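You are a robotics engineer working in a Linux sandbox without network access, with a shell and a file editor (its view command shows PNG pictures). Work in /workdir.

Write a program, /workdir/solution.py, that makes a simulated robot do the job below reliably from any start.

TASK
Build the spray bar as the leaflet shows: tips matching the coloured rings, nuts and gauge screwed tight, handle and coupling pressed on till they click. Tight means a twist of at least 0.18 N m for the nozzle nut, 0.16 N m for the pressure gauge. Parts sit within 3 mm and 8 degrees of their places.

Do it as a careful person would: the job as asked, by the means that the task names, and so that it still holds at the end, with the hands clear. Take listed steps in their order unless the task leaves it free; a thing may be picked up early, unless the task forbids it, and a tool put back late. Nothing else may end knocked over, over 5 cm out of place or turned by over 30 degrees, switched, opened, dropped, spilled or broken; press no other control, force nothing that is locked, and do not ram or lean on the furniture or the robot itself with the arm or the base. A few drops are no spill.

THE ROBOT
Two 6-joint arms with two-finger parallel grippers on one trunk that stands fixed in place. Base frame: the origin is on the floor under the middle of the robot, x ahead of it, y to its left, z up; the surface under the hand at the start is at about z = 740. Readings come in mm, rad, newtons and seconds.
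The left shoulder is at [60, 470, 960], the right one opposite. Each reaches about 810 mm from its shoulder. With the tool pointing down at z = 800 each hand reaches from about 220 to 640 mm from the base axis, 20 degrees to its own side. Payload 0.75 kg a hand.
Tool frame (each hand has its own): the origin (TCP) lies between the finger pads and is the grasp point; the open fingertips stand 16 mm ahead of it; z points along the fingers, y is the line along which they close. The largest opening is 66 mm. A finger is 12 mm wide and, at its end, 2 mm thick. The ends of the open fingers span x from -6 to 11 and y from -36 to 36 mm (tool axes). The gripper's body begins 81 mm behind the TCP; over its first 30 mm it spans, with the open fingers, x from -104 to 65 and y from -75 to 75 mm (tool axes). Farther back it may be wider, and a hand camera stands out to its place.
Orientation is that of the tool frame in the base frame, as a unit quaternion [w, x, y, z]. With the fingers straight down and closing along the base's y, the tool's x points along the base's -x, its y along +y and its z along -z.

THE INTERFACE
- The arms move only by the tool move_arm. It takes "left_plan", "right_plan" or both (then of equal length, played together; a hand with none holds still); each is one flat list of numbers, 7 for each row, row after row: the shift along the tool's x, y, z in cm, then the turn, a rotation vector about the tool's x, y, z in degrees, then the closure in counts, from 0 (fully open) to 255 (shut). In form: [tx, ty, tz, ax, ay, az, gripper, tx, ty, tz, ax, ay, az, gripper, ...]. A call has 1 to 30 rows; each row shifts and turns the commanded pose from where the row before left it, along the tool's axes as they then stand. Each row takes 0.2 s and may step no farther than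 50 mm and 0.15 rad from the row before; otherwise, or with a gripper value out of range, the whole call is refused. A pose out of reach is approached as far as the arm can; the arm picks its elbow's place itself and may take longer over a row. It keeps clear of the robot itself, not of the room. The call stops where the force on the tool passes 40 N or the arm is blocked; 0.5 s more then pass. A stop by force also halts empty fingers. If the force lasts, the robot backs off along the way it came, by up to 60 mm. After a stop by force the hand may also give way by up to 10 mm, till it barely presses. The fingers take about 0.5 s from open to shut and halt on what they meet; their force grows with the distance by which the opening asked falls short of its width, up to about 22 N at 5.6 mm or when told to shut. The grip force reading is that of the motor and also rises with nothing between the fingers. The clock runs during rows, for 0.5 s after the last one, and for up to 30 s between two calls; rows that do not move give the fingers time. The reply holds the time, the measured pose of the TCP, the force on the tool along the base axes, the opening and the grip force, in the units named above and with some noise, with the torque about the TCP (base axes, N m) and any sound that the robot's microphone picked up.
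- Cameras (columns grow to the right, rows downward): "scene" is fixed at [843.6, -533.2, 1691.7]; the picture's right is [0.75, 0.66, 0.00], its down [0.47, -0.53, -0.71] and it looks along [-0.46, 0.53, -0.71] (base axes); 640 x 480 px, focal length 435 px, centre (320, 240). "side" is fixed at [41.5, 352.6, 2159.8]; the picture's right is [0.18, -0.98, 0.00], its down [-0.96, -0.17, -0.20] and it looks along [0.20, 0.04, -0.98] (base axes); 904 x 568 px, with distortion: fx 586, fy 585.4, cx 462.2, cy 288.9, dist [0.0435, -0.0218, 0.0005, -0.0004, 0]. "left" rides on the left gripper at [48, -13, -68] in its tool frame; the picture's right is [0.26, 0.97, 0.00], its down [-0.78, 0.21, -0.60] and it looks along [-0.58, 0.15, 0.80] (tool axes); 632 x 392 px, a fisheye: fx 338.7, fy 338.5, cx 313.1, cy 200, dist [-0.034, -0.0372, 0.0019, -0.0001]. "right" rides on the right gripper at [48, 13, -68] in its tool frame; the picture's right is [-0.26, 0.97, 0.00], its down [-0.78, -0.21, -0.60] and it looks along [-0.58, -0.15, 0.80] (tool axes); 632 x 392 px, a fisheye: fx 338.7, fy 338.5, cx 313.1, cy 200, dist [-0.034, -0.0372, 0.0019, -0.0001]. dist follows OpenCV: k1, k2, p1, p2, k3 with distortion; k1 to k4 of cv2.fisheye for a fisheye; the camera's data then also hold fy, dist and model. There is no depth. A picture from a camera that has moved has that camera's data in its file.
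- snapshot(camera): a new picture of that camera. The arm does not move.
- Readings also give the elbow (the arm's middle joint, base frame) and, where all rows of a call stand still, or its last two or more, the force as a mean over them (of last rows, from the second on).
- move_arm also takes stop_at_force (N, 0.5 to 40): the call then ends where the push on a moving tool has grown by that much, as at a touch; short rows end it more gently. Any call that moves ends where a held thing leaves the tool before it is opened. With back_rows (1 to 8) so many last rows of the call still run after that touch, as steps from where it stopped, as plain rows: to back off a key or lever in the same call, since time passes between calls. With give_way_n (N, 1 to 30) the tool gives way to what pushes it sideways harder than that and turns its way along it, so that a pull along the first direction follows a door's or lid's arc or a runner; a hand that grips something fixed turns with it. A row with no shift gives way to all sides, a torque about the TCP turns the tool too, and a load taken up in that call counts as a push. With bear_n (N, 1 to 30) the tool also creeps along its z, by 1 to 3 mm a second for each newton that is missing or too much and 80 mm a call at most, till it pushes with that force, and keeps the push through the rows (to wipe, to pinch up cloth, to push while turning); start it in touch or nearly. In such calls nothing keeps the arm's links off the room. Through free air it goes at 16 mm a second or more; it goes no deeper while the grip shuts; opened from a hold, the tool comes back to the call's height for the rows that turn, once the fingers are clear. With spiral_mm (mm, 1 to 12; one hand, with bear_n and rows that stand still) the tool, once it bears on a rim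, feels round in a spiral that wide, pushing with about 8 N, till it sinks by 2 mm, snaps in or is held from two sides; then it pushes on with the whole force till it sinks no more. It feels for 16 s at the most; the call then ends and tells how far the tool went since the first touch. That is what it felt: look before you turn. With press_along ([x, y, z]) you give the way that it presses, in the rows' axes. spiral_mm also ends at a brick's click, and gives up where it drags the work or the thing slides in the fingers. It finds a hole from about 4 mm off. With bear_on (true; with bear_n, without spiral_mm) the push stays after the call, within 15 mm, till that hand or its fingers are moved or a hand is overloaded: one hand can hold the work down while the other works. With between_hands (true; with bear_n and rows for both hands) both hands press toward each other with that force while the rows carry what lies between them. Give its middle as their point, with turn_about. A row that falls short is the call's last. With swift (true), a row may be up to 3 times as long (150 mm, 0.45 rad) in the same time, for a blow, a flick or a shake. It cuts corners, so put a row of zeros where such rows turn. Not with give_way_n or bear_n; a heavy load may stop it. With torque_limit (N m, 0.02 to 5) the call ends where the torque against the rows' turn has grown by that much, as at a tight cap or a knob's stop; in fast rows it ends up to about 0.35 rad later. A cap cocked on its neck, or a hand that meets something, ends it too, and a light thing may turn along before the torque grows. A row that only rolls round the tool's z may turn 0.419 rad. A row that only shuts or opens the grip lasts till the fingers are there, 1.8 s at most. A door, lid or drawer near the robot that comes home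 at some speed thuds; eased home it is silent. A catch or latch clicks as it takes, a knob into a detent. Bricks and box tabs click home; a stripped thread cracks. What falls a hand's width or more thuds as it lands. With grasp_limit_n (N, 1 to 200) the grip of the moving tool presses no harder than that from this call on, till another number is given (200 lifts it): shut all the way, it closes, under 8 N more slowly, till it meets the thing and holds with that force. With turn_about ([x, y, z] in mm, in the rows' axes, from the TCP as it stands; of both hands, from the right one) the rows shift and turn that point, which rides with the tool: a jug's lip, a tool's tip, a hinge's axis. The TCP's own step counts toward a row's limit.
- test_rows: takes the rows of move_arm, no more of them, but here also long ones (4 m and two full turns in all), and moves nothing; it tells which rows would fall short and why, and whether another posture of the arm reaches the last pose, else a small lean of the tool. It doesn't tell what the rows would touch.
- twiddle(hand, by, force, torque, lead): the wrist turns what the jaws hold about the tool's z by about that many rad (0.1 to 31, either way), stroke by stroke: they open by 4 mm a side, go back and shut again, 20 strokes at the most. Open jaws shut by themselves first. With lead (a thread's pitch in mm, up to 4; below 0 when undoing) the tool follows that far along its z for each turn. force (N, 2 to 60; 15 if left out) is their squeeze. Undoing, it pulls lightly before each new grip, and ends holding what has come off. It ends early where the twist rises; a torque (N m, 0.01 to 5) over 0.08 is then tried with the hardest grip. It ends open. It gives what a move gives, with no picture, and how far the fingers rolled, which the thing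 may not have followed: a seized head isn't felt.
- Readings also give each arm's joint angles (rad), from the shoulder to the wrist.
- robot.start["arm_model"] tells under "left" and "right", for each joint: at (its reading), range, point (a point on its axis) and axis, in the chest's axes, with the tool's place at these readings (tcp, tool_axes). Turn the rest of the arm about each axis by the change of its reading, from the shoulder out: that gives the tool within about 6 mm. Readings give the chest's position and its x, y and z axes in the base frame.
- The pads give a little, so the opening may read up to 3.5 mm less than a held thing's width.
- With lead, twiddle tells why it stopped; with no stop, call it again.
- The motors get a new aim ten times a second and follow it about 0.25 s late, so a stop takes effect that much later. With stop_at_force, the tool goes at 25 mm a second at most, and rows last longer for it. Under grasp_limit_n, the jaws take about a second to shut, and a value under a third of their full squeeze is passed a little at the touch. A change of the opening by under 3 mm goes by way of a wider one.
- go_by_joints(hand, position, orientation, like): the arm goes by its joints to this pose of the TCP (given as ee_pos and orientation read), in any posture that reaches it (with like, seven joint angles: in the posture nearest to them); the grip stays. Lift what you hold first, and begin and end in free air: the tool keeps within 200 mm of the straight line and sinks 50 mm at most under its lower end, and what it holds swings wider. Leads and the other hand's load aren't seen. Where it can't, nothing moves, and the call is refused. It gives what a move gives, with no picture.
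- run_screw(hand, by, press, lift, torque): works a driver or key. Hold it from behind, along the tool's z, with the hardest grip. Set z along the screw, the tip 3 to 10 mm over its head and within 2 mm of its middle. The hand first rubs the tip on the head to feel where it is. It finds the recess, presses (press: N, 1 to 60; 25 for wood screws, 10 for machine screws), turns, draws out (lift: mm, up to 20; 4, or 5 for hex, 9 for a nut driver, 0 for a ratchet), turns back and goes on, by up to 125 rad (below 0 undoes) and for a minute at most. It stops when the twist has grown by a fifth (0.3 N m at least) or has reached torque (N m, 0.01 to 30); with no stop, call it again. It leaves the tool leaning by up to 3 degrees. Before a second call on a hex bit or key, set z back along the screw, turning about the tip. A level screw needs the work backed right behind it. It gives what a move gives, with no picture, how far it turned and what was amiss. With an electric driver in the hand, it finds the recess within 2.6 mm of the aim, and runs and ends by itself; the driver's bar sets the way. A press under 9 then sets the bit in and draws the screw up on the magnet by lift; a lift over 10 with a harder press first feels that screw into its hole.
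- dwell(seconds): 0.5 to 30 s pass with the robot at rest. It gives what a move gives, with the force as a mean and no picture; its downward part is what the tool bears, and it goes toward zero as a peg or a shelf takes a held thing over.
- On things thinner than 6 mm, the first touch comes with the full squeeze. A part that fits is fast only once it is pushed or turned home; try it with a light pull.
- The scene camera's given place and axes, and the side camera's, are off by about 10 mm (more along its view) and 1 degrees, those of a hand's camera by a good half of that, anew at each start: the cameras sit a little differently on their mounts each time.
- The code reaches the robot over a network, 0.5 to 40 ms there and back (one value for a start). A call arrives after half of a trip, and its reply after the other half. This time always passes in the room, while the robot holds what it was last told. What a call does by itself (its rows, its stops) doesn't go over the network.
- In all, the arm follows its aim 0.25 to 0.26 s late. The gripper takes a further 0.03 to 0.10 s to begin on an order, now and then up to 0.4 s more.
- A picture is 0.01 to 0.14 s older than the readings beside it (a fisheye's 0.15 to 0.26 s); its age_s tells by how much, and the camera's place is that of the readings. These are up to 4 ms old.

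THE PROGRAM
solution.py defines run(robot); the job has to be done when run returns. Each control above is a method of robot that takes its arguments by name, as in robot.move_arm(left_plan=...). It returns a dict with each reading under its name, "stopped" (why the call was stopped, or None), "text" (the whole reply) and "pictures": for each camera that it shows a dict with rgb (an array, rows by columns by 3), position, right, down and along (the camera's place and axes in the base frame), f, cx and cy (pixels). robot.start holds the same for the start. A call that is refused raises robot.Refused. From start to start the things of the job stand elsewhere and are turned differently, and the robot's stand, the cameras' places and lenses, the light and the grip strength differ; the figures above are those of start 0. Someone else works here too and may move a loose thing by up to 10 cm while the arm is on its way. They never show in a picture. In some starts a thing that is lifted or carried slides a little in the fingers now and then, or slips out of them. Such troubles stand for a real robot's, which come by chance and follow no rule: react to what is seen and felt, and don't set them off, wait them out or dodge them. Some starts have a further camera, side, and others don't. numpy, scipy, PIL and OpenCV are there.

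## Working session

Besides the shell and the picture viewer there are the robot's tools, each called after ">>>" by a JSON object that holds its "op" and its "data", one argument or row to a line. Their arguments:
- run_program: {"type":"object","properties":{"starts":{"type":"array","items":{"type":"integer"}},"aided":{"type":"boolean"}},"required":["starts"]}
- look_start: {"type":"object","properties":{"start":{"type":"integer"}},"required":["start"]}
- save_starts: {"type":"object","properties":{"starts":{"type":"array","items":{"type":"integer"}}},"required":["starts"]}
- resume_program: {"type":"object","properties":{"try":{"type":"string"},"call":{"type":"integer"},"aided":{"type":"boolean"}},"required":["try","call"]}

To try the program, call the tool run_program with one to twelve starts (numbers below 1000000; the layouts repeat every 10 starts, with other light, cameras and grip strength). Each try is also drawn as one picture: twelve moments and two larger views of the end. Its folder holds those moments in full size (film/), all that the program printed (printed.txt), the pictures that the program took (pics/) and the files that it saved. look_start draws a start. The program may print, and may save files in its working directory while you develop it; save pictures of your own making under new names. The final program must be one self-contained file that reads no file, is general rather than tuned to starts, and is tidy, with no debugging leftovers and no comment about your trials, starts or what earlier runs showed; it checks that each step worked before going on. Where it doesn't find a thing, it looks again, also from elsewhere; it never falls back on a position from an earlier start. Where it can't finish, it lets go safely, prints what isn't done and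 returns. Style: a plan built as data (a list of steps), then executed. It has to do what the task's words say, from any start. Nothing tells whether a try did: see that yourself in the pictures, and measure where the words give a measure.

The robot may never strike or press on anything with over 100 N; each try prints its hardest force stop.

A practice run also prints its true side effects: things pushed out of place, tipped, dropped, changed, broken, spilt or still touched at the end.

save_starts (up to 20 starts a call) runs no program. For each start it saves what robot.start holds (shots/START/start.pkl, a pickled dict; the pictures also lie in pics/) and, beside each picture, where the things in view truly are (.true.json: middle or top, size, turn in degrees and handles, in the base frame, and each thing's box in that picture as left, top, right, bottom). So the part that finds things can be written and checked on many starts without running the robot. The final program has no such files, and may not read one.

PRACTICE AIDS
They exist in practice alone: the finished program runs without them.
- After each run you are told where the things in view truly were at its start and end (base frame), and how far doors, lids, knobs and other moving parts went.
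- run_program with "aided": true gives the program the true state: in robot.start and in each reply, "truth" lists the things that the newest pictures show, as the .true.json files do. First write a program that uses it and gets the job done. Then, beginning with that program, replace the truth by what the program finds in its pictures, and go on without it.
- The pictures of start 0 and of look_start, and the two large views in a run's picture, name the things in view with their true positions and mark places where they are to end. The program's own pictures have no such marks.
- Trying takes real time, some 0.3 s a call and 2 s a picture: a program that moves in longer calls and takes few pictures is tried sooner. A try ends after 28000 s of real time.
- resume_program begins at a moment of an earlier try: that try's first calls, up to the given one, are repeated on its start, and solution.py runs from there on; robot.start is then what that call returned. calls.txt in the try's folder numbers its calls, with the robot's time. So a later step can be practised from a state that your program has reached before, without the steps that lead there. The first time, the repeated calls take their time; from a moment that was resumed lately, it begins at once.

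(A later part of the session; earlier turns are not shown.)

View /workdir/v/a.png

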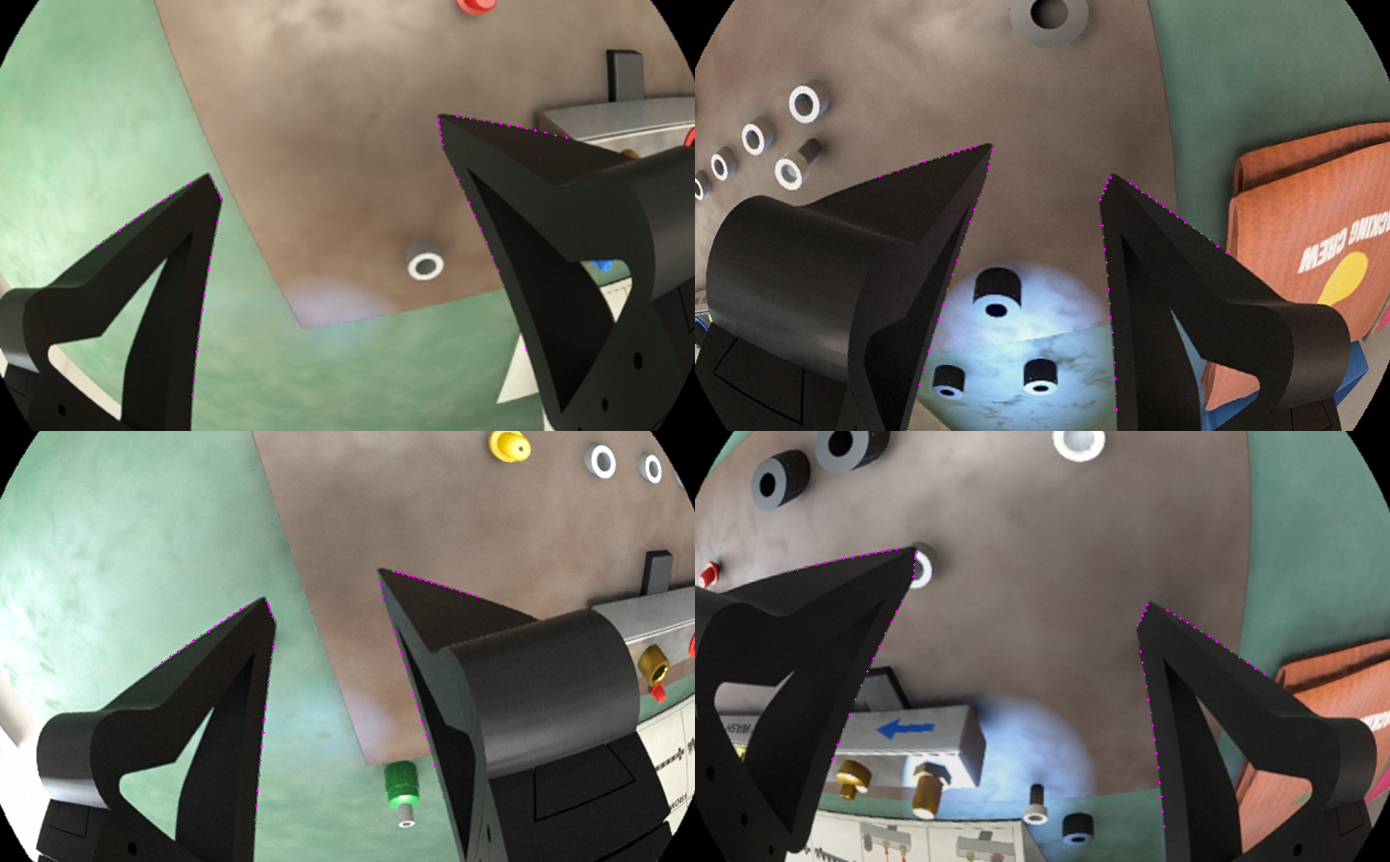

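```bash
cd /workdir; ls; ls dev runs shots/0 shots/0/pics start0/pics; wc -l dev/*.py; cat dev/kin.py dev/cam0.py dev/rec.py
```

```text
dev
pics
runs
sheet.py
shots
solution.py
start0
truth.py
v
zoom.py
dev:
__pycache__
an1.py
an2.py
an3.py
an4.py
an5.py
an6.py
b0.pkl
ba.py
ba2.py
c0.pkl
cam0.py
grid.py
kin.py
m6.pkl
rec.py

runs:
002_start8
003_start0
004_start0
004_start11
005_start0
006_start0
006_start4

shots/0:
pics
start.pkl

shots/0/pics:
000_left.json
000_left.png
000_left.true.json
000_right.json
000_right.png
000_right.true.json
000_scene.json
000_scene.png
000_scene.true.json
000_side.json
000_side.png
000_side.true.json

start0/pics:
000_left.json
000_left.png
000_right.json
000_right.png
000_scene.json
000_scene.png
000_side.json
000_side.png
   21 dev/an1.py
   10 dev/an2.py
   11 dev/an3.py
   28 dev/an4.py
   26 dev/an5.py
   44 dev/an6.py
  117 dev/ba.py
   53 dev/ba2.py
   20 dev/cam0.py
   11 dev/grid.py
   49 dev/kin.py
   23 dev/rec.py
  413 total
import numpy as np, cv2
from scipy.spatial.transform import Rotation as Rot
DOWN=np.diag([-1.,1,-1])
def rot(v): return cv2.Rodrigues(np.asarray(v,float))[0]
def rotvec(R): return Rot.from_matrix(R).as_rotvec()
def q2R(q): return Rot.from_quat([q[1],q[2],q[3],q[0]]).as_matrix()
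def pose(R,p):
    T=np.eye(4); T[:3,:3]=R; T[:3,3]=p; return T
def inv(T): return pose(T[:3,:3].T,-T[:3,:3].T@T[:3,3])
def ortho(R):
    u,_,v=np.linalg.svd(R); return u@v
J6=[0,1,3,4,5,6]
class Chain:
    def __init__(s,start,h):
        m=start['arm_model'][h]; o=np.array([0,0,960.])
        s.at=np.array(m['at'])[J6]; s.lim=np.array(m['range'])[J6]
        s.pt=np.array(m['point'])[J6]+o; a=np.array(m['axis'])[J6]; s.ax=a/np.linalg.norm(a,axis=1)[:,None]
        s.T0=pose(ortho(np.array(m['tool_axes']).T),np.array(m['tcp'])+o)
    def fk(s,q,jac=False):
        T=np.eye(4); A=[];P=[]
        for i in range(6):
            A.append(T[:3,:3]@s.ax[i]); P.append(T[:3,:3]@s.pt[i]+T[:3,3])
            R=rot(s.ax[i]*(q[i]-s.at[i])); T=T@pose(R,s.pt[i]-R@s.pt[i])
        T=T@s.T0
        if not jac: return T
        A=np.array(A);P=np.array(P)
        return T,np.vstack([np.cross(A,T[:3,3]-P).T,A.T]),A,P
    def ik(s,T,q):
        q=np.array(q,float)
        for _ in range(30):
            F,J,_,_=s.fk(q,True)
            e=np.r_[T[:3,3]-F[:3,3],200*rotvec(T[:3,:3]@F[:3,:3].T)]
            if np.abs(e).max()<1e-4: break
            J=J.copy(); J[3:]*=200
            d=np.linalg.solve(J.T@J+1*np.eye(6),J.T@e); q+=d*min(1,0.4/np.abs(d).max())
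        return q,np.abs(e).max()
def reading(r,h): return pose(q2R(r[h+'_orientation']),r[h+'_ee_pos'])
def joints(r,h): return np.array(r[h+'_joint angles'])[J6]
def rows_between(A,B,g,step=30,ang=0.14):
    rv=rotvec(A[:3,:3].T@B[:3,:3]); d=B[:3,3]-A[:3,3]
    n=int(max(1,np.ceil(np.linalg.norm(d)/step),np.ceil(np.linalg.norm(rv)/ang)))
    rows=[];Rc=A[:3,:3]
    for i in range(n):
        rows+=[*(Rc.T@d/n/10),*np.degrees(rv/n),g]; Rc=Rc@rot(rv/n)
    return [float(x) for x in rows]
def fineq(ch,r,h):
    q=joints(r,h); F,J,_,_=ch.fk(q,True); M=reading(r,h)
    e=np.r_[M[:3,3]-F[:3,3],rotvec(M[:3,:3]@F[:3,:3].T)]; W=np.diag([1/0.08**2]*3+[1/0.0006**2]*3)
    return q+np.linalg.solve(J.T@W@J+np.eye(6)/0.0005**2,J.T@W@e)
import numpy as np, cv2
from kin import *
class Cam:
    def __init__(s,p):
        s.rgb=p['rgb']; s.f=np.array([p['f'],p.get('fy',p['f'])]); s.c=np.array([p['cx'],p['cy']])
        s.k=np.array(p.get('dist',np.zeros(5))); s.fish=p.get('model')=='fisheye'
        s.T=pose(ortho(np.array([p['right'],p['down'],p['along']]).T),p['position'])
    def pix(s,X):
        if s.fish:
            r=np.hypot(X[...,0],X[...,1])+1e-9; t=np.arctan2(r,X[...,2]); t2=t*t; k=s.k
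            return X[...,:2]*(t*(1+t2*(k[0]+t2*(k[1]+t2*(k[2]+t2*k[3]))))/r)[...,None]*s.f+s.c
        x=X[...,0]/X[...,2];y=X[...,1]/X[...,2];r2=x*x+y*y;k=s.k;g=1+k[0]*r2+k[1]*r2*r2
        return np.stack([x*g+2*k[2]*x*y+k[3]*(r2+2*x*x),y*g+k[2]*(r2+2*y*y)+2*k[3]*x*y],-1)*s.f+s.c
    def project(s,P,T=None):
        T=s.T if T is None else T
        return s.pix((np.asarray(P,float)-T[:3,3])@T[:3,:3])
    def rect(s,z,x0,x1,y0,y1,res,T=None):
        X,Y=np.meshgrid(np.arange(x1,x0,-res),np.arange(y1,y0,-res),indexing='ij')
        uv=s.project(np.stack([X,Y,np.full(X.shape,z)],-1),T).astype(np.float32)
        return cv2.remap(s.rgb,uv[...,0],uv[...,1],cv2.INTER_CUBIC)
"""Development only: records every call and reply."""
import pickle, time, numpy as np
class Rec:
    def __init__(s, robot):
        s.r=robot; s.start=robot.start; s.Refused=robot.Refused; s.n=0
        s.f=open('log.pkl','wb'); s.dump('start',{},robot.start)
    def dump(s,name,kw,r):
        pickle.dump((s.n,name,kw,r),s.f); s.f.flush()
    def note(s,name,data):
        s.dump('note',{'name':name},data)
    def __getattr__(s,name):
        def call(**kw):
            r=getattr(s.r,name)(**kw); s.n+=1; s.dump(name,kw,r); return r
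        return call
def load(run):
    import glob
    if isinstance(run,int): run=glob.glob(f'/workdir/runs/{run:03d}_*')[0]
    out=[]
    with open(run+'/log.pkl','rb') as f:
        while True:
            try: out.append(pickle.load(f))
            except (EOFError,pickle.UnpicklingError): break
    return out
```

```bash
cd /workdir; cat dev/ba.py dev/ba2.py dev/an6.py; cat solution.py; cat zoom.py sheet.py truth.py
```

```text
"""Offline bundle adjustment: dimensions, true camera poses."""
from rec import load
from cam0 import *
import sys,pickle; sys.path.insert(0,'..')
from truth import truth
from PIL import Image
from scipy.ndimage import map_coordinates
np.set_printoptions(precision=2,suppress=True,linewidth=200)
G=dict(hx=-113.,hy0=85.,hp=52.,hy1=-36.,hz1=8.,hz2=8.,hr=10.5,hi=5.8,hr2=10.5,hi2=5.8,gx=68.,gy=-330.,gz=14.,gr=11.,gi=6.5,
  np_=70.,bz=42.,rr=16.,rz=44.,nr=9.5,ni=6.2,nz=70.,py=-220.,pz=56.,pr=10.5,pi=7.,iy=276.,iz=72.,ir=7.,
  sr=9.5,si=6.,sz=33.,sz1=24.,ss=5.,tr=9.5,tz0=6.,tz1=8.,tc=6.,tt=5.,ur=15.,ui=7.,Gr=25.,Gz=22.)
def prims(g,T):
    """(frame, x,y, profile[(r,z)], marks[(r,z)]) frame 0 = board, 1 = world"""
    o=[]
    for i in range(5):
        o.append((0,g['hx'],g['hy0']+i*g['hp'],[(g['hr'],0),(g['hr'],g['hz1'])],[(g['hr'],g['hz1']),(g['hi'],g['hz1'])]))
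        o.append((0,g['hx'],g['hy1']-i*g['hp'],[(g['hr2'],0),(g['hr2'],g['hz2'])],[(g['hr2'],g['hz2']),(g['hi2'],g['hz2'])]))
        o.append((0,0,(i-2)*g['np_'],[(g['rr'],g['rz']-1),(g['rr'],g['rz']),(g['nr'],g['rz']),(g['nr'],g['nz'])],[(g['rr'],g['rz']),(g['nr'],g['rz']),(g['nr'],g['nz']),(g['ni'],g['nz'])]))
    o.append((0,g['gx'],g['gy'],[(g['gr'],0),(g['gr'],g['gz'])],[(g['gr'],g['gz']),(g['gi'],g['gz'])]))
    o.append((0,0,g['py'],[(g['pr'],g['bz']),(g['pr'],g['pz'])],[(g['pr'],g['pz']),(g['pi'],g['pz']),(g['pr'],g['bz'])]))
    o.append((0,0,g['iy'],[(g['ir'],g['bz']+8),(g['ir'],g['iz'])],[(g['ir'],g['iz'])]))
    for t in T:
        x,y,_=t['centre']; z=t['foot_top_z'][0]; n=t['name']
        if t['tilt']: continue
        if 'strainer' in n: pr=[(g['ss'],0),(g['ss'],g['sz1']),(g['sr'],g['sz1']),(g['sr'],g['sz'])]; mk=[(g['sr'],g['sz']),(g['si'],g['sz'])]
        elif 'tip' in n: pr=[(g['tr'],g['tz0']),(g['tr'],g['tz1']),(g['tc'],g['tz1']),(g['tt'],22)]; mk=[(g['tr'],g['tz0']),(g['tr'],g['tz1']),(g['tt'],22)]
        elif 'nut' in n: pr=[(g['ur'],0),(g['ur'],24)]; mk=[(g['ur'],0),(g['ur'],24),(g['ui'],24)]
        else: pr=[(g['Gr'],g['Gz']),(g['Gr'],46)]; mk=[(g['Gr'],g['Gz']),(g['Gr'],46)]
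        o.append((1,x,y,[(r,h+z) for r,h in pr],[(r,h+z) for r,h in mk]))
    return o
A=np.arange(16)*np.pi/8; U=np.c_[np.cos(A),np.sin(A),0*A]; V=np.c_[-np.sin(A),np.cos(A),0*A]
def contour(pr,B,C,vis=False):
    Ps=[];Ts=[];ok=[];ids=[]
    Cb=(inv(B)@np.r_[C,1])[:3]
    for k,(fr,x,y,prof,marks) in enumerate(pr):
        c=(Cb if fr==0 else C)-[x,y,0]
        P=[U*r+[0,0,z] for r,z in marks]; Tn=[V]*len(marks)
        for (r0,z0),(r1,z1) in zip(prof,prof[1:]):
            if z1-z0<5.5: continue
            s=(r1-r0)/(z1-z0); rho=np.hypot(c[0],c[1]); a=np.arccos(np.clip((r0+s*(c[2]-z0))/rho,-1,1)); b=np.arctan2(c[1],c[0])
            for an in(b+a,b-a):
                u=np.array([np.cos(an),np.sin(an),0]); p0=u*r0+[0,0,z0]; d=u*r1+[0,0,z1]-p0
                P.append(p0+np.array([.2,.4,.6,.8])[:,None]*d); Tn.append(np.tile(d/np.linalg.norm(d),(4,1)))
        P=np.vstack(P);Tn=np.vstack(Tn)
        if vis:
            d=c-P; d/=np.linalg.norm(d,axis=1)[:,None]; Q=P[:,None]+d[:,None]*np.arange(0.7,50,0.7)[:,None]
            pf=np.array(prof); rad=np.interp(Q[...,2],pf[:,1]+1e-6*np.arange(len(pf)),pf[:,0],left=0,right=0)
            ok.append(~(np.hypot(Q[...,0],Q[...,1])<rad-0.15).any(1))
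        P=P+[x,y,0]
        if fr==0: P=P@B[:3,:3].T+B[:3,3]; Tn=Tn@B[:3,:3].T
        Ps.append(P);Ts.append(Tn);ids.append(np.full(len(P),k))
    return (np.vstack(Ps),np.vstack(Ts),np.concatenate(ok),np.concatenate(ids)) if vis else np.vstack(Ps)
def fmask(h):
    m=np.ones((392,632),np.uint8)
    if h=='right': polys=[[(0,265),(188,152),(207,180),(180,392),(0,392)],[(394,98),(540,122),(632,125),(632,392),(480,392),(396,135)]]
    else: polys=[[(0,150),(40,162),(220,113),(220,145),(125,392),(0,392)],[(425,165),(550,272),(632,272),(632,392),(430,392),(408,192)]]
    for p in polys: cv2.fillPoly(m,[np.array(p)],0)
    yy,xx=np.mgrid[:392,:632]; m[np.hypot(xx-313,yy-200)>322]=0
    m[:3]=0;m[-3:]=0;m[:,:3]=0;m[:,-3:]=0
    return m
def inside(m,uv):
    u=np.clip(np.round(uv[...,0]).astype(int),0,631);v=np.clip(np.round(uv[...,1]).astype(int),0,391); return m[v,u]>0
def perturb(T,d): return T@pose(rot(d[3:]),d[:3])
def measure(c,T,P,Tn,R):
    uv=c.project(P,T); t=c.project(P+0.1*Tn,T)-uv; t/=np.linalg.norm(t,axis=1)[:,None]+1e-12; n=np.c_[-t[:,1],t[:,0]]
    s=np.arange(-R-.5,R+.51,0.25); xy=(uv[:,None]+n[:,None]*s[:,None]).astype(np.float32)
    I=cv2.remap(c.img,xy[...,0],xy[...,1],cv2.INTER_CUBIC); g=np.linalg.norm(I[:,4:]-I[:,:-4],axis=2); s=s[2:-2]
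    w=g*np.exp(-0.5*(s/(0.6*R))**2); pk=np.zeros_like(g,bool); pk[:,1:-1]=(g[:,1:-1]>=g[:,2:])&(g[:,1:-1]>g[:,:-2])
    k=np.clip((w*pk).argmax(1),1,len(s)-2); i=np.arange(len(P)); a,b,d=g[i,k-1],g[i,k],g[i,k+1]
    off=s[k]+0.25*np.clip(0.5*(a-d)/(a-2*b+d-1e-9),-1,1)
    return uv+n*off[:,None],n,np.minimum(b/25,1)*pk.any(1)
def fitcam(c,T,P,Tn,Rs=(5,4,3,2,2,1.5)):
    for R in Rs:
        m,n,w=measure(c,T,P,Tn,R)
        for _ in range(3):
            r=((c.project(P,T)-m)*n).sum(1); J=np.array([((c.project(P,perturb(T,e))-m)*n).sum(1)-r for e in np.eye(6)*1e-4]).T*1e4
            W=w/(1+(r/(0.3*R))**2); T=perturb(T,-np.linalg.solve((J.T*W)@J+np.diag([.01]*3+[100]*3),(J.T*W)@r))
    return T,(w*np.exp(-r**2/0.5)).mean()
def draw(c,T,P,s=2):
    im=cv2.resize(c.rgb,None,fx=s,fy=s,interpolation=cv2.INTER_CUBIC)
    for u,v in (c.project(P,T)+.5)*s-.5: cv2.circle(im,(int(round(u)),int(round(v))),1,(255,0,255),-1)
    return im
def views(run):
    L=load('/workdir/runs/'+run); out=[]
    for n,name,kw,r in L:
        if name in('move_arm','dwell'): last=r
        if name=='snapshot' and kw['camera'] in('left','right'):
            h=kw['camera']; c=Cam(r['pictures'][h]); c.h=h; c.read=last; c.img=cv2.GaussianBlur(c.rgb.astype(np.float32),(0,0),0.5); c.mask=fmask(h); out.append(c)
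    return out,L[0][3]
def visible(c,T,pr,B):
    P,Tn,ok,ids=contour(pr,B,T[:3,3],True); X=(P-T[:3,3])@T[:3,:3]
    return P,Tn,ok&inside(c.mask,c.project(P,T))&(X[:,2]>0.45*np.linalg.norm(X,axis=1)),ids
def coarse(c,pr,B):
    g=np.sqrt((cv2.Sobel(c.img,-1,1,0)**2+cv2.Sobel(c.img,-1,0,1)**2).sum(2)); g=np.minimum(g,300)*c.mask
    g=(cv2.GaussianBlur(g,(0,0),2.5)-cv2.GaussianBlur(g,(0,0),12))*c.mask
    P,Tn,ok,ids=visible(c,c.T,pr,B); Q=P[ok][::3]
    W=reading(c.read,c.h)@np.array([0,0,-200,1.]); W=W[:3]
    a=np.radians(np.arange(-6,6.1,0.5)); best=[]
    for x in a:
        for y in a:
            Ts=[pose(R,W-R@W)@c.T for R in [rot([x,y,z]) for z in a[::2]]]
            X=np.array([(Q-T[:3,3])@T[:3,:3] for T in Ts]); uv=c.pix(X).astype(np.float32)
            s=cv2.remap(g,uv[...,0],uv[...,1],cv2.INTER_LINEAR).sum(1); best.append((s.max(),Ts[s.argmax()]))
    best.sort(key=lambda b:-b[0]); res=[]
    for _,T in best[:4]:
        P,Tn,ok,ids=visible(c,T,pr,B); res.append(fitcam(c,T,P[ok],Tn[ok],(8,8,6,6,5,4,3,2,2)))
    return max(res,key=lambda r:r[1])
if __name__=='__main__':
    Vs,st=views('004_start0'); B=pose(np.eye(3),[468,-82,748]); pr=prims(G,truth(0))
    res=[]
    for c in Vs:
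        T,s=coarse(c,pr,B); res.append((T,s)); print(c.h,'%.2f'%s,T[:3,3]-c.T[:3,3],np.degrees(rotvec(T[:3,:3]@c.T[:3,:3].T)))
    pickle.dump(res,open('c0.pkl','wb'))
    ims=[]
    for i in (0,5,40,45):
        P,Tn,ok,ids=visible(Vs[i],res[i][0],pr,B); ims.append(draw(Vs[i],res[i][0],P[ok],1.5))
    Image.fromarray(np.vstack([np.hstack(ims[:2]),np.hstack(ims[2:])])).save('../v/a.png')
from ba import *
import copy
def solve(run,s,G,B,Ts,fixed=(),its=(6,5,4,3,3,2,2,1.5,1.5)):
    Vs,st=views(run); T0=truth(s); G=dict(G); keys=[k for k in G if k not in fixed]; TT=copy.deepcopy(T0)
    intr=np.zeros(3); f0=Vs[0].f.copy(); k0=Vs[0].k.copy()
    ng=len(keys)+3+2*len(TT)+2
    def apply(x):
        g=dict(G); 
        for k,v in zip(keys,x): g[k]+=v
        b=x[len(keys):]; Bn=B@pose(rot([0,0,b[2]/300]),[b[0],b[1],0]); T=copy.deepcopy(TT)
        for i,t in enumerate(T): t['centre'][0]+=b[3+2*i]; t['centre'][1]+=b[4+2*i]
        return g,Bn,T
    for R in its:
        H=np.eye(ng)*0.3; bb=np.zeros(ng); back=[]; sc=[]
        for i,t in enumerate(TT):
            for a in range(2):
                j=len(keys)+3+2*i+a; H[j,j]+=100; bb[j]+=100*(t['centre'][a]-T0[i]['centre'][a])
        pr=prims(G,TT); alts=[]
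        for j in range(len(keys)+3):
            x=np.zeros(ng); x[j]=0.01; g,Bn,T=apply(x); alts.append((prims(g,T),Bn))
        parts=[k for k,p in enumerate(pr) if p[0]==1]; up=[i for i,t in enumerate(TT) if not t['tilt']]
        for c,T in zip(Vs,Ts):
            c.f=f0*(1+intr[0]/300); c.k=k0+[intr[1]/300,0,0,0]
            P,Tn,ok,ids=visible(c,T,pr,B); P=P[ok];Tn=Tn[ok];ids=ids[ok]
            m,n,w=measure(c,T,P,Tn,R); res=lambda P,T=T:((c.project(P,T)-m)*n).sum(1)
            r=res(P); Jc=np.array([res(P,perturb(T,e))-r for e in np.eye(6)*1e-4]).T*1e4
            Jg=np.zeros((len(P),ng))
            for j,(p,Bn) in enumerate(alts):
                Q=contour(p,Bn,T[:3,3])
                if len(Q)==len(ok): Jg[:,j]=(res(Q[ok])-r)*100
            for a in range(2):
                d=(res(P+np.eye(3)[a]*0.01)-r)*100
                for k,i in zip(parts,up): Jg[ids==k,len(keys)+3+2*i+a]=d[ids==k]
            c.f=c.f*(1+0.01/300); Jg[:,-2]=(res(P)-r)*100; c.f=f0*(1+intr[0]/300)
            c.k=c.k+[0.01/300,0,0,0]; Jg[:,-1]=(res(P)-r)*100; c.k=k0+[intr[1]/300,0,0,0]
            if R>2: Jg[:,-2:]=0
            W=w/(1+(r/(0.35*R))**2); sc.append((w*np.exp(-r**2/0.5)).mean())
            Hc=np.linalg.inv((Jc.T*W)@Jc+np.diag([.01]*3+[100]*3)); Hgc=(Jg.T*W)@Jc; bc=(Jc.T*W)@r
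            H+=(Jg.T*W)@Jg-Hgc@Hc@Hgc.T; bb+=(Jg.T*W)@r-Hgc@Hc@bc; back.append((Hc,Hgc,bc))
        x=-np.linalg.solve(H,bb)*1.3; G,B,TT=apply(x); intr[:2]+=x[-2:]
        Ts=[perturb(T,-Hc@(bc+Hgc.T@x)) for T,(Hc,Hgc,bc) in zip(Ts,back)]
        print(R,np.mean(sc),np.min(sc),B[:3,3],intr,flush=True)
    print({k:round(float(v),2) for k,v in G.items()}); print(np.degrees(rotvec(B[:3,:3])))
    return Vs,G,B,Ts,TT,sc
if __name__=='__main__':
    Ts=[r[0] for r in pickle.load(open('c0.pkl','rb'))]
    G.update(nz=73.,gx=66,pz=60,bz=44,gz=12)
    Vs,G,B,Ts,TT,sc=solve('004_start0',0,G,pose(np.eye(3),[468,-82,748]),Ts)
    pickle.dump((G,B,Ts,TT,sc),open('b0.pkl','wb'))
    pr=prims(G,TT); ims=[]
    for i in (0,7,41,45):
        P,Tn,ok,ids=visible(Vs[i],Ts[i],pr,B); ims.append(draw(Vs[i],Ts[i],P[ok],1.5))
    Image.fromarray(np.vstack([np.hstack(ims[:2]),np.hstack(ims[2:])])).save('../v/a.png')
from ba import *
from scipy.optimize import least_squares
from scipy.ndimage import distance_transform_edt as edt
out=pickle.load(open('m6.pkl','rb'))
def lines(p,w):
    xA,xB,xC,xD,yD,tA,zB,y0,yC=p; P=[];Tn=[]
    for s in (-1,1):
        for a,b,n in (((xA,y0,16),(xB,y0,zB),5),((xB,y0,zB),(xC,yC,-45),14),((xA,tA,16),(xD,yD,-25),14)):
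            a=np.array(a,float);b=np.array(b,float); a[1]=s*(a[1]+w/2); b[1]=s*(b[1]+w/2)
            P.append(a+np.linspace(.12,.88,n)[:,None]*(b-a)); Tn.append(np.tile((b-a)/np.linalg.norm(b-a),(n,1)))
    return np.vstack(P),np.vstack(Tn)
sets=[]
for run in('006_start0','006_start4'):
    V,st=views(run)
    for h in('right','left'):
        M=out[h][0] if run[-1]=='0' else inv(Chain(st,h).T0)@Cam(st['pictures'][h]).T
        sets.append([[c for c in V if c.h==h][:3],M,h])
        for c in sets[-1][0]:
            d=(c.img.max(2)<75).astype(np.uint8); d=cv2.morphologyEx(d,cv2.MORPH_OPEN,np.ones((3,3)))
            n,l=cv2.connectedComponents(d); d=np.isin(l,np.setdiff1d(l[-1],[0]))
            cs,_=cv2.findContours(d.astype(np.uint8),cv2.RETR_EXTERNAL,cv2.CHAIN_APPROX_NONE); f=np.zeros(d.shape,np.uint8); cv2.fillPoly(f,cs,1)
            c.sd=edt(f==0)-edt(f>0)
p=np.array([8.5,-1.3,-14,19,16,1.,16,0,0])
for R in (0,0,3,2,2,1.5):
    ms=[]
    for V,M,h in sets:
        ms.append([])
        for c in V:
            w=c.read[h+'_width']; P,Tn=lines(p,w); ms[-1].append((c,w)+measure(c,M,P,Tn,max(R,2)))
    def res(x):
        r=[]
        for k,(V,M,h) in enumerate(sets):
            T=perturb(M,x[9+6*k:15+6*k]*[1,1,1,.01,.01,.01])
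            for c,w,m,n,wt in ms[k]:
                uv=c.project(lines(p+x[:9],w)[0],T)
                r.append(((uv-m)*n).sum(1)*np.sqrt(wt) if R else map_coordinates(c.sd,uv.T[::-1],order=1,mode='nearest'))
            if k<2: r.append((T[:3,3]-out[h][0][:3,3])*[1,.1,.1]); r.append(rotvec(T[:3,:3].T@out[h][0][:3,:3])*500)
        return np.r_[np.concatenate(r),x*0.03]
    r=least_squares(res,np.zeros(33),loss='soft_l1',f_scale=R*.3 or 1,diff_step=None); x=r.x; p=p+x[:9]
    for k,s in enumerate(sets): s[1]=perturb(s[1],x[9+6*k:15+6*k]*[1,1,1,.01,.01,.01])
    print(p,np.median(np.abs(r.fun)),np.percentile(np.abs(r.fun),90),[s[1][:3,3] for s in sets])
print([out[h][0][:3,3] for h in out],[np.degrees(rotvec(out[h][0][:3,:3].T@s[1][:3,:3])) for h,s in zip(out,sets)])
ims=[draw(s[0][k],s[1],lines(p,s[0][k].read[s[2]+'_width'])[0],1.1) for s,k in zip(sets,(0,2,2,0))]
Image.fromarray(np.vstack([np.hstack(ims[:2]),np.hstack(ims[2:])])).save('../v/a.png')
import sys; sys.path.insert(0,'/workdir/dev')
from rec import Rec
from kin import *
np.set_printoptions(precision=1,suppress=True,linewidth=200)
def tool(p,yaw,tilt): return pose(rot([0,0,np.radians(yaw)])@rot([0,-np.radians(tilt),0])@DOWN,p)
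def run(robot):
    robot=Rec(robot)
    cmd={h:reading(robot.start,h) for h in('left','right')}
    def go(h,T,g=0,still=2,snap=True):
        r=robot.move_arm(**{h+'_plan':rows_between(cmd[h],T,g,40)+[0,0,0,0,0,0,g]*still}); cmd[h]=T
        if r['stopped']: print(r['text'])
        if snap: robot.snapshot(camera=h)
        return r
    four=abs(robot.start['left_ee_pos'][0]-331)>1
    go('left',tool([330,400,1000],0,0),snap=False)
    for h,p in(('right',[420,-440,850]),('left',[400,330,850])):
        for g in (0,64,128,160,192,224,255):
            r=go(h,tool(p,-30 if h=='left' else 0,0),g,still=3); print(h,g,r[h+'_width'])
        go(h,tool(p,0,0),0,snap=False)
    r=robot.test_rows(right_plan=[0,0,-1,0,0,0,0]); print(r)
    r=robot.test_rows(right_plan=[-40,0,0,0,0,0,0]); print(r['text'])
    if four:
        for p,y,t in (([489,-501,800],0,0),([440,-501,800],0,20),([489,-530,790],70,10),([489,-470,790],-70,10)):
            go('right',tool(p,y,t))
        go('right',tool([400,-400,900],0,0))
        return
    for p,y,t in (([330,-300,850],70,25),([330,-200,840],80,30),([330,-130,825],80,30),([310,-170,845],10,20),([380,-200,830],60,10),([386,-157,810],0,0),([400,-330,850],-100,30),([400,-350,830],-120,35),([400,-350,880],-30,0),([400,-300,845],0,30)):
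        go('right',tool(p,y,t))
    go('right',tool([330,-400,1000],0,0),snap=False)
    for p,y,t in (([400,330,870],0,0),([410,200,850],-10,25),([400,130,845],0,30),([470,280,850],-90,25),([470,130,860],0,0),([470,130,860],-60,0),([470,192,865],-30,0),([330,160,825],-110,30)):
        go('left',tool(p,y,t))
import sys
from PIL import Image
def zoom(src,box,s,out,rot=0):
    im=Image.open(src).convert('RGB')
    if box: im=im.crop(box)
    im=im.resize((int(im.width*s),int(im.height*s)),Image.LANCZOS)
    if rot: im=im.rotate(rot,expand=True)
    im.save(out)
if __name__=='__main__':
    a=sys.argv
    box=tuple(map(int,a[2].split(','))) if a[2]!='-' else None
    zoom(a[1],box,float(a[3]),a[4],int(a[5]) if len(a)>5 else 0)
import sys
from PIL import Image, ImageDraw
def sheet(files,out,cols=3,s=1.0,box=None):
    ims=[]
    for f in files:
        im=Image.open(f).convert('RGB') if isinstance(f,str) else Image.fromarray(f)
        if box: im=im.crop(box)
        im=im.resize((int(im.width*s),int(im.height*s)),Image.LANCZOS)
        if isinstance(f,str): ImageDraw.Draw(im).text((3,3),f.split('/')[-1],fill=(0,255,255))
        ims.append(im)
    w=max(i.width for i in ims);h=max(i.height for i in ims)
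    W=Image.new('RGB',(w*cols,h*((len(ims)+cols-1)//cols)))
    for i,im in enumerate(ims): W.paste(im,((i%cols)*w,(i//cols)*h))
    W.save(out)
if __name__=='__main__':
    a=sys.argv
    box=tuple(map(int,a[4].split(','))) if a[4]!='-' else None
    sheet(a[5:],a[1],int(a[2]),float(a[3]),box)
import json,glob
def truth(s):
    out={}
    for f in glob.glob(f'/workdir/shots/{s}/pics/*.true.json'):
        for t in json.load(open(f))['things']:
            out[(t['name'],tuple(t['centre']))]=t
    return sorted(out.values(),key=lambda t:(t['name'],t['centre'][1]))
```

View /workdir/start0/pics/000_scene.png

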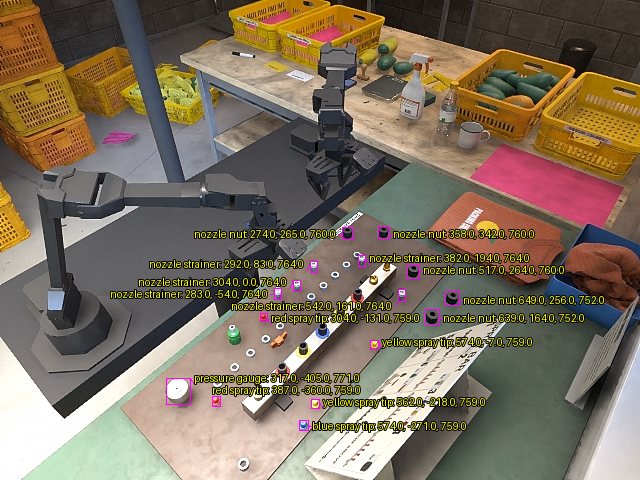

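```bash
cd /workdir; ls runs/006_start0/pics | head -50; python3 sheet.py v/a.png 3 0.85 - $(ls runs/006_start0/pics/*right.png | tail -10); python3 sheet.py v/b.png 3 0.85 - $(ls runs/006_start0/pics/*left.png | tail -8)
```

```text
000_left.json
000_left.png
000_right.json
000_right.png
000_scene.json
000_scene.png
000_side.json
000_side.png
004_right.json
004_right.png
006_right.json
006_right.png
008_right.json
008_right.png
010_right.json
010_right.png
013_right.json
013_right.png
015_right.json
015_right.png
017_right.json
017_right.png
021_left.json
021_left.png
023_left.json
023_left.png
026_left.json
026_left.png
028_left.json
028_left.png
030_left.json
030_left.png
032_left.json
032_left.png
035_left.json
035_left.png
041_right.json
041_right.png
043_right.json
043_right.png
045_right.json
045_right.png
048_right.json
048_right.png
050_right.json
050_right.png
052_right.json
052_right.png
055_right.json
055_right.png
```

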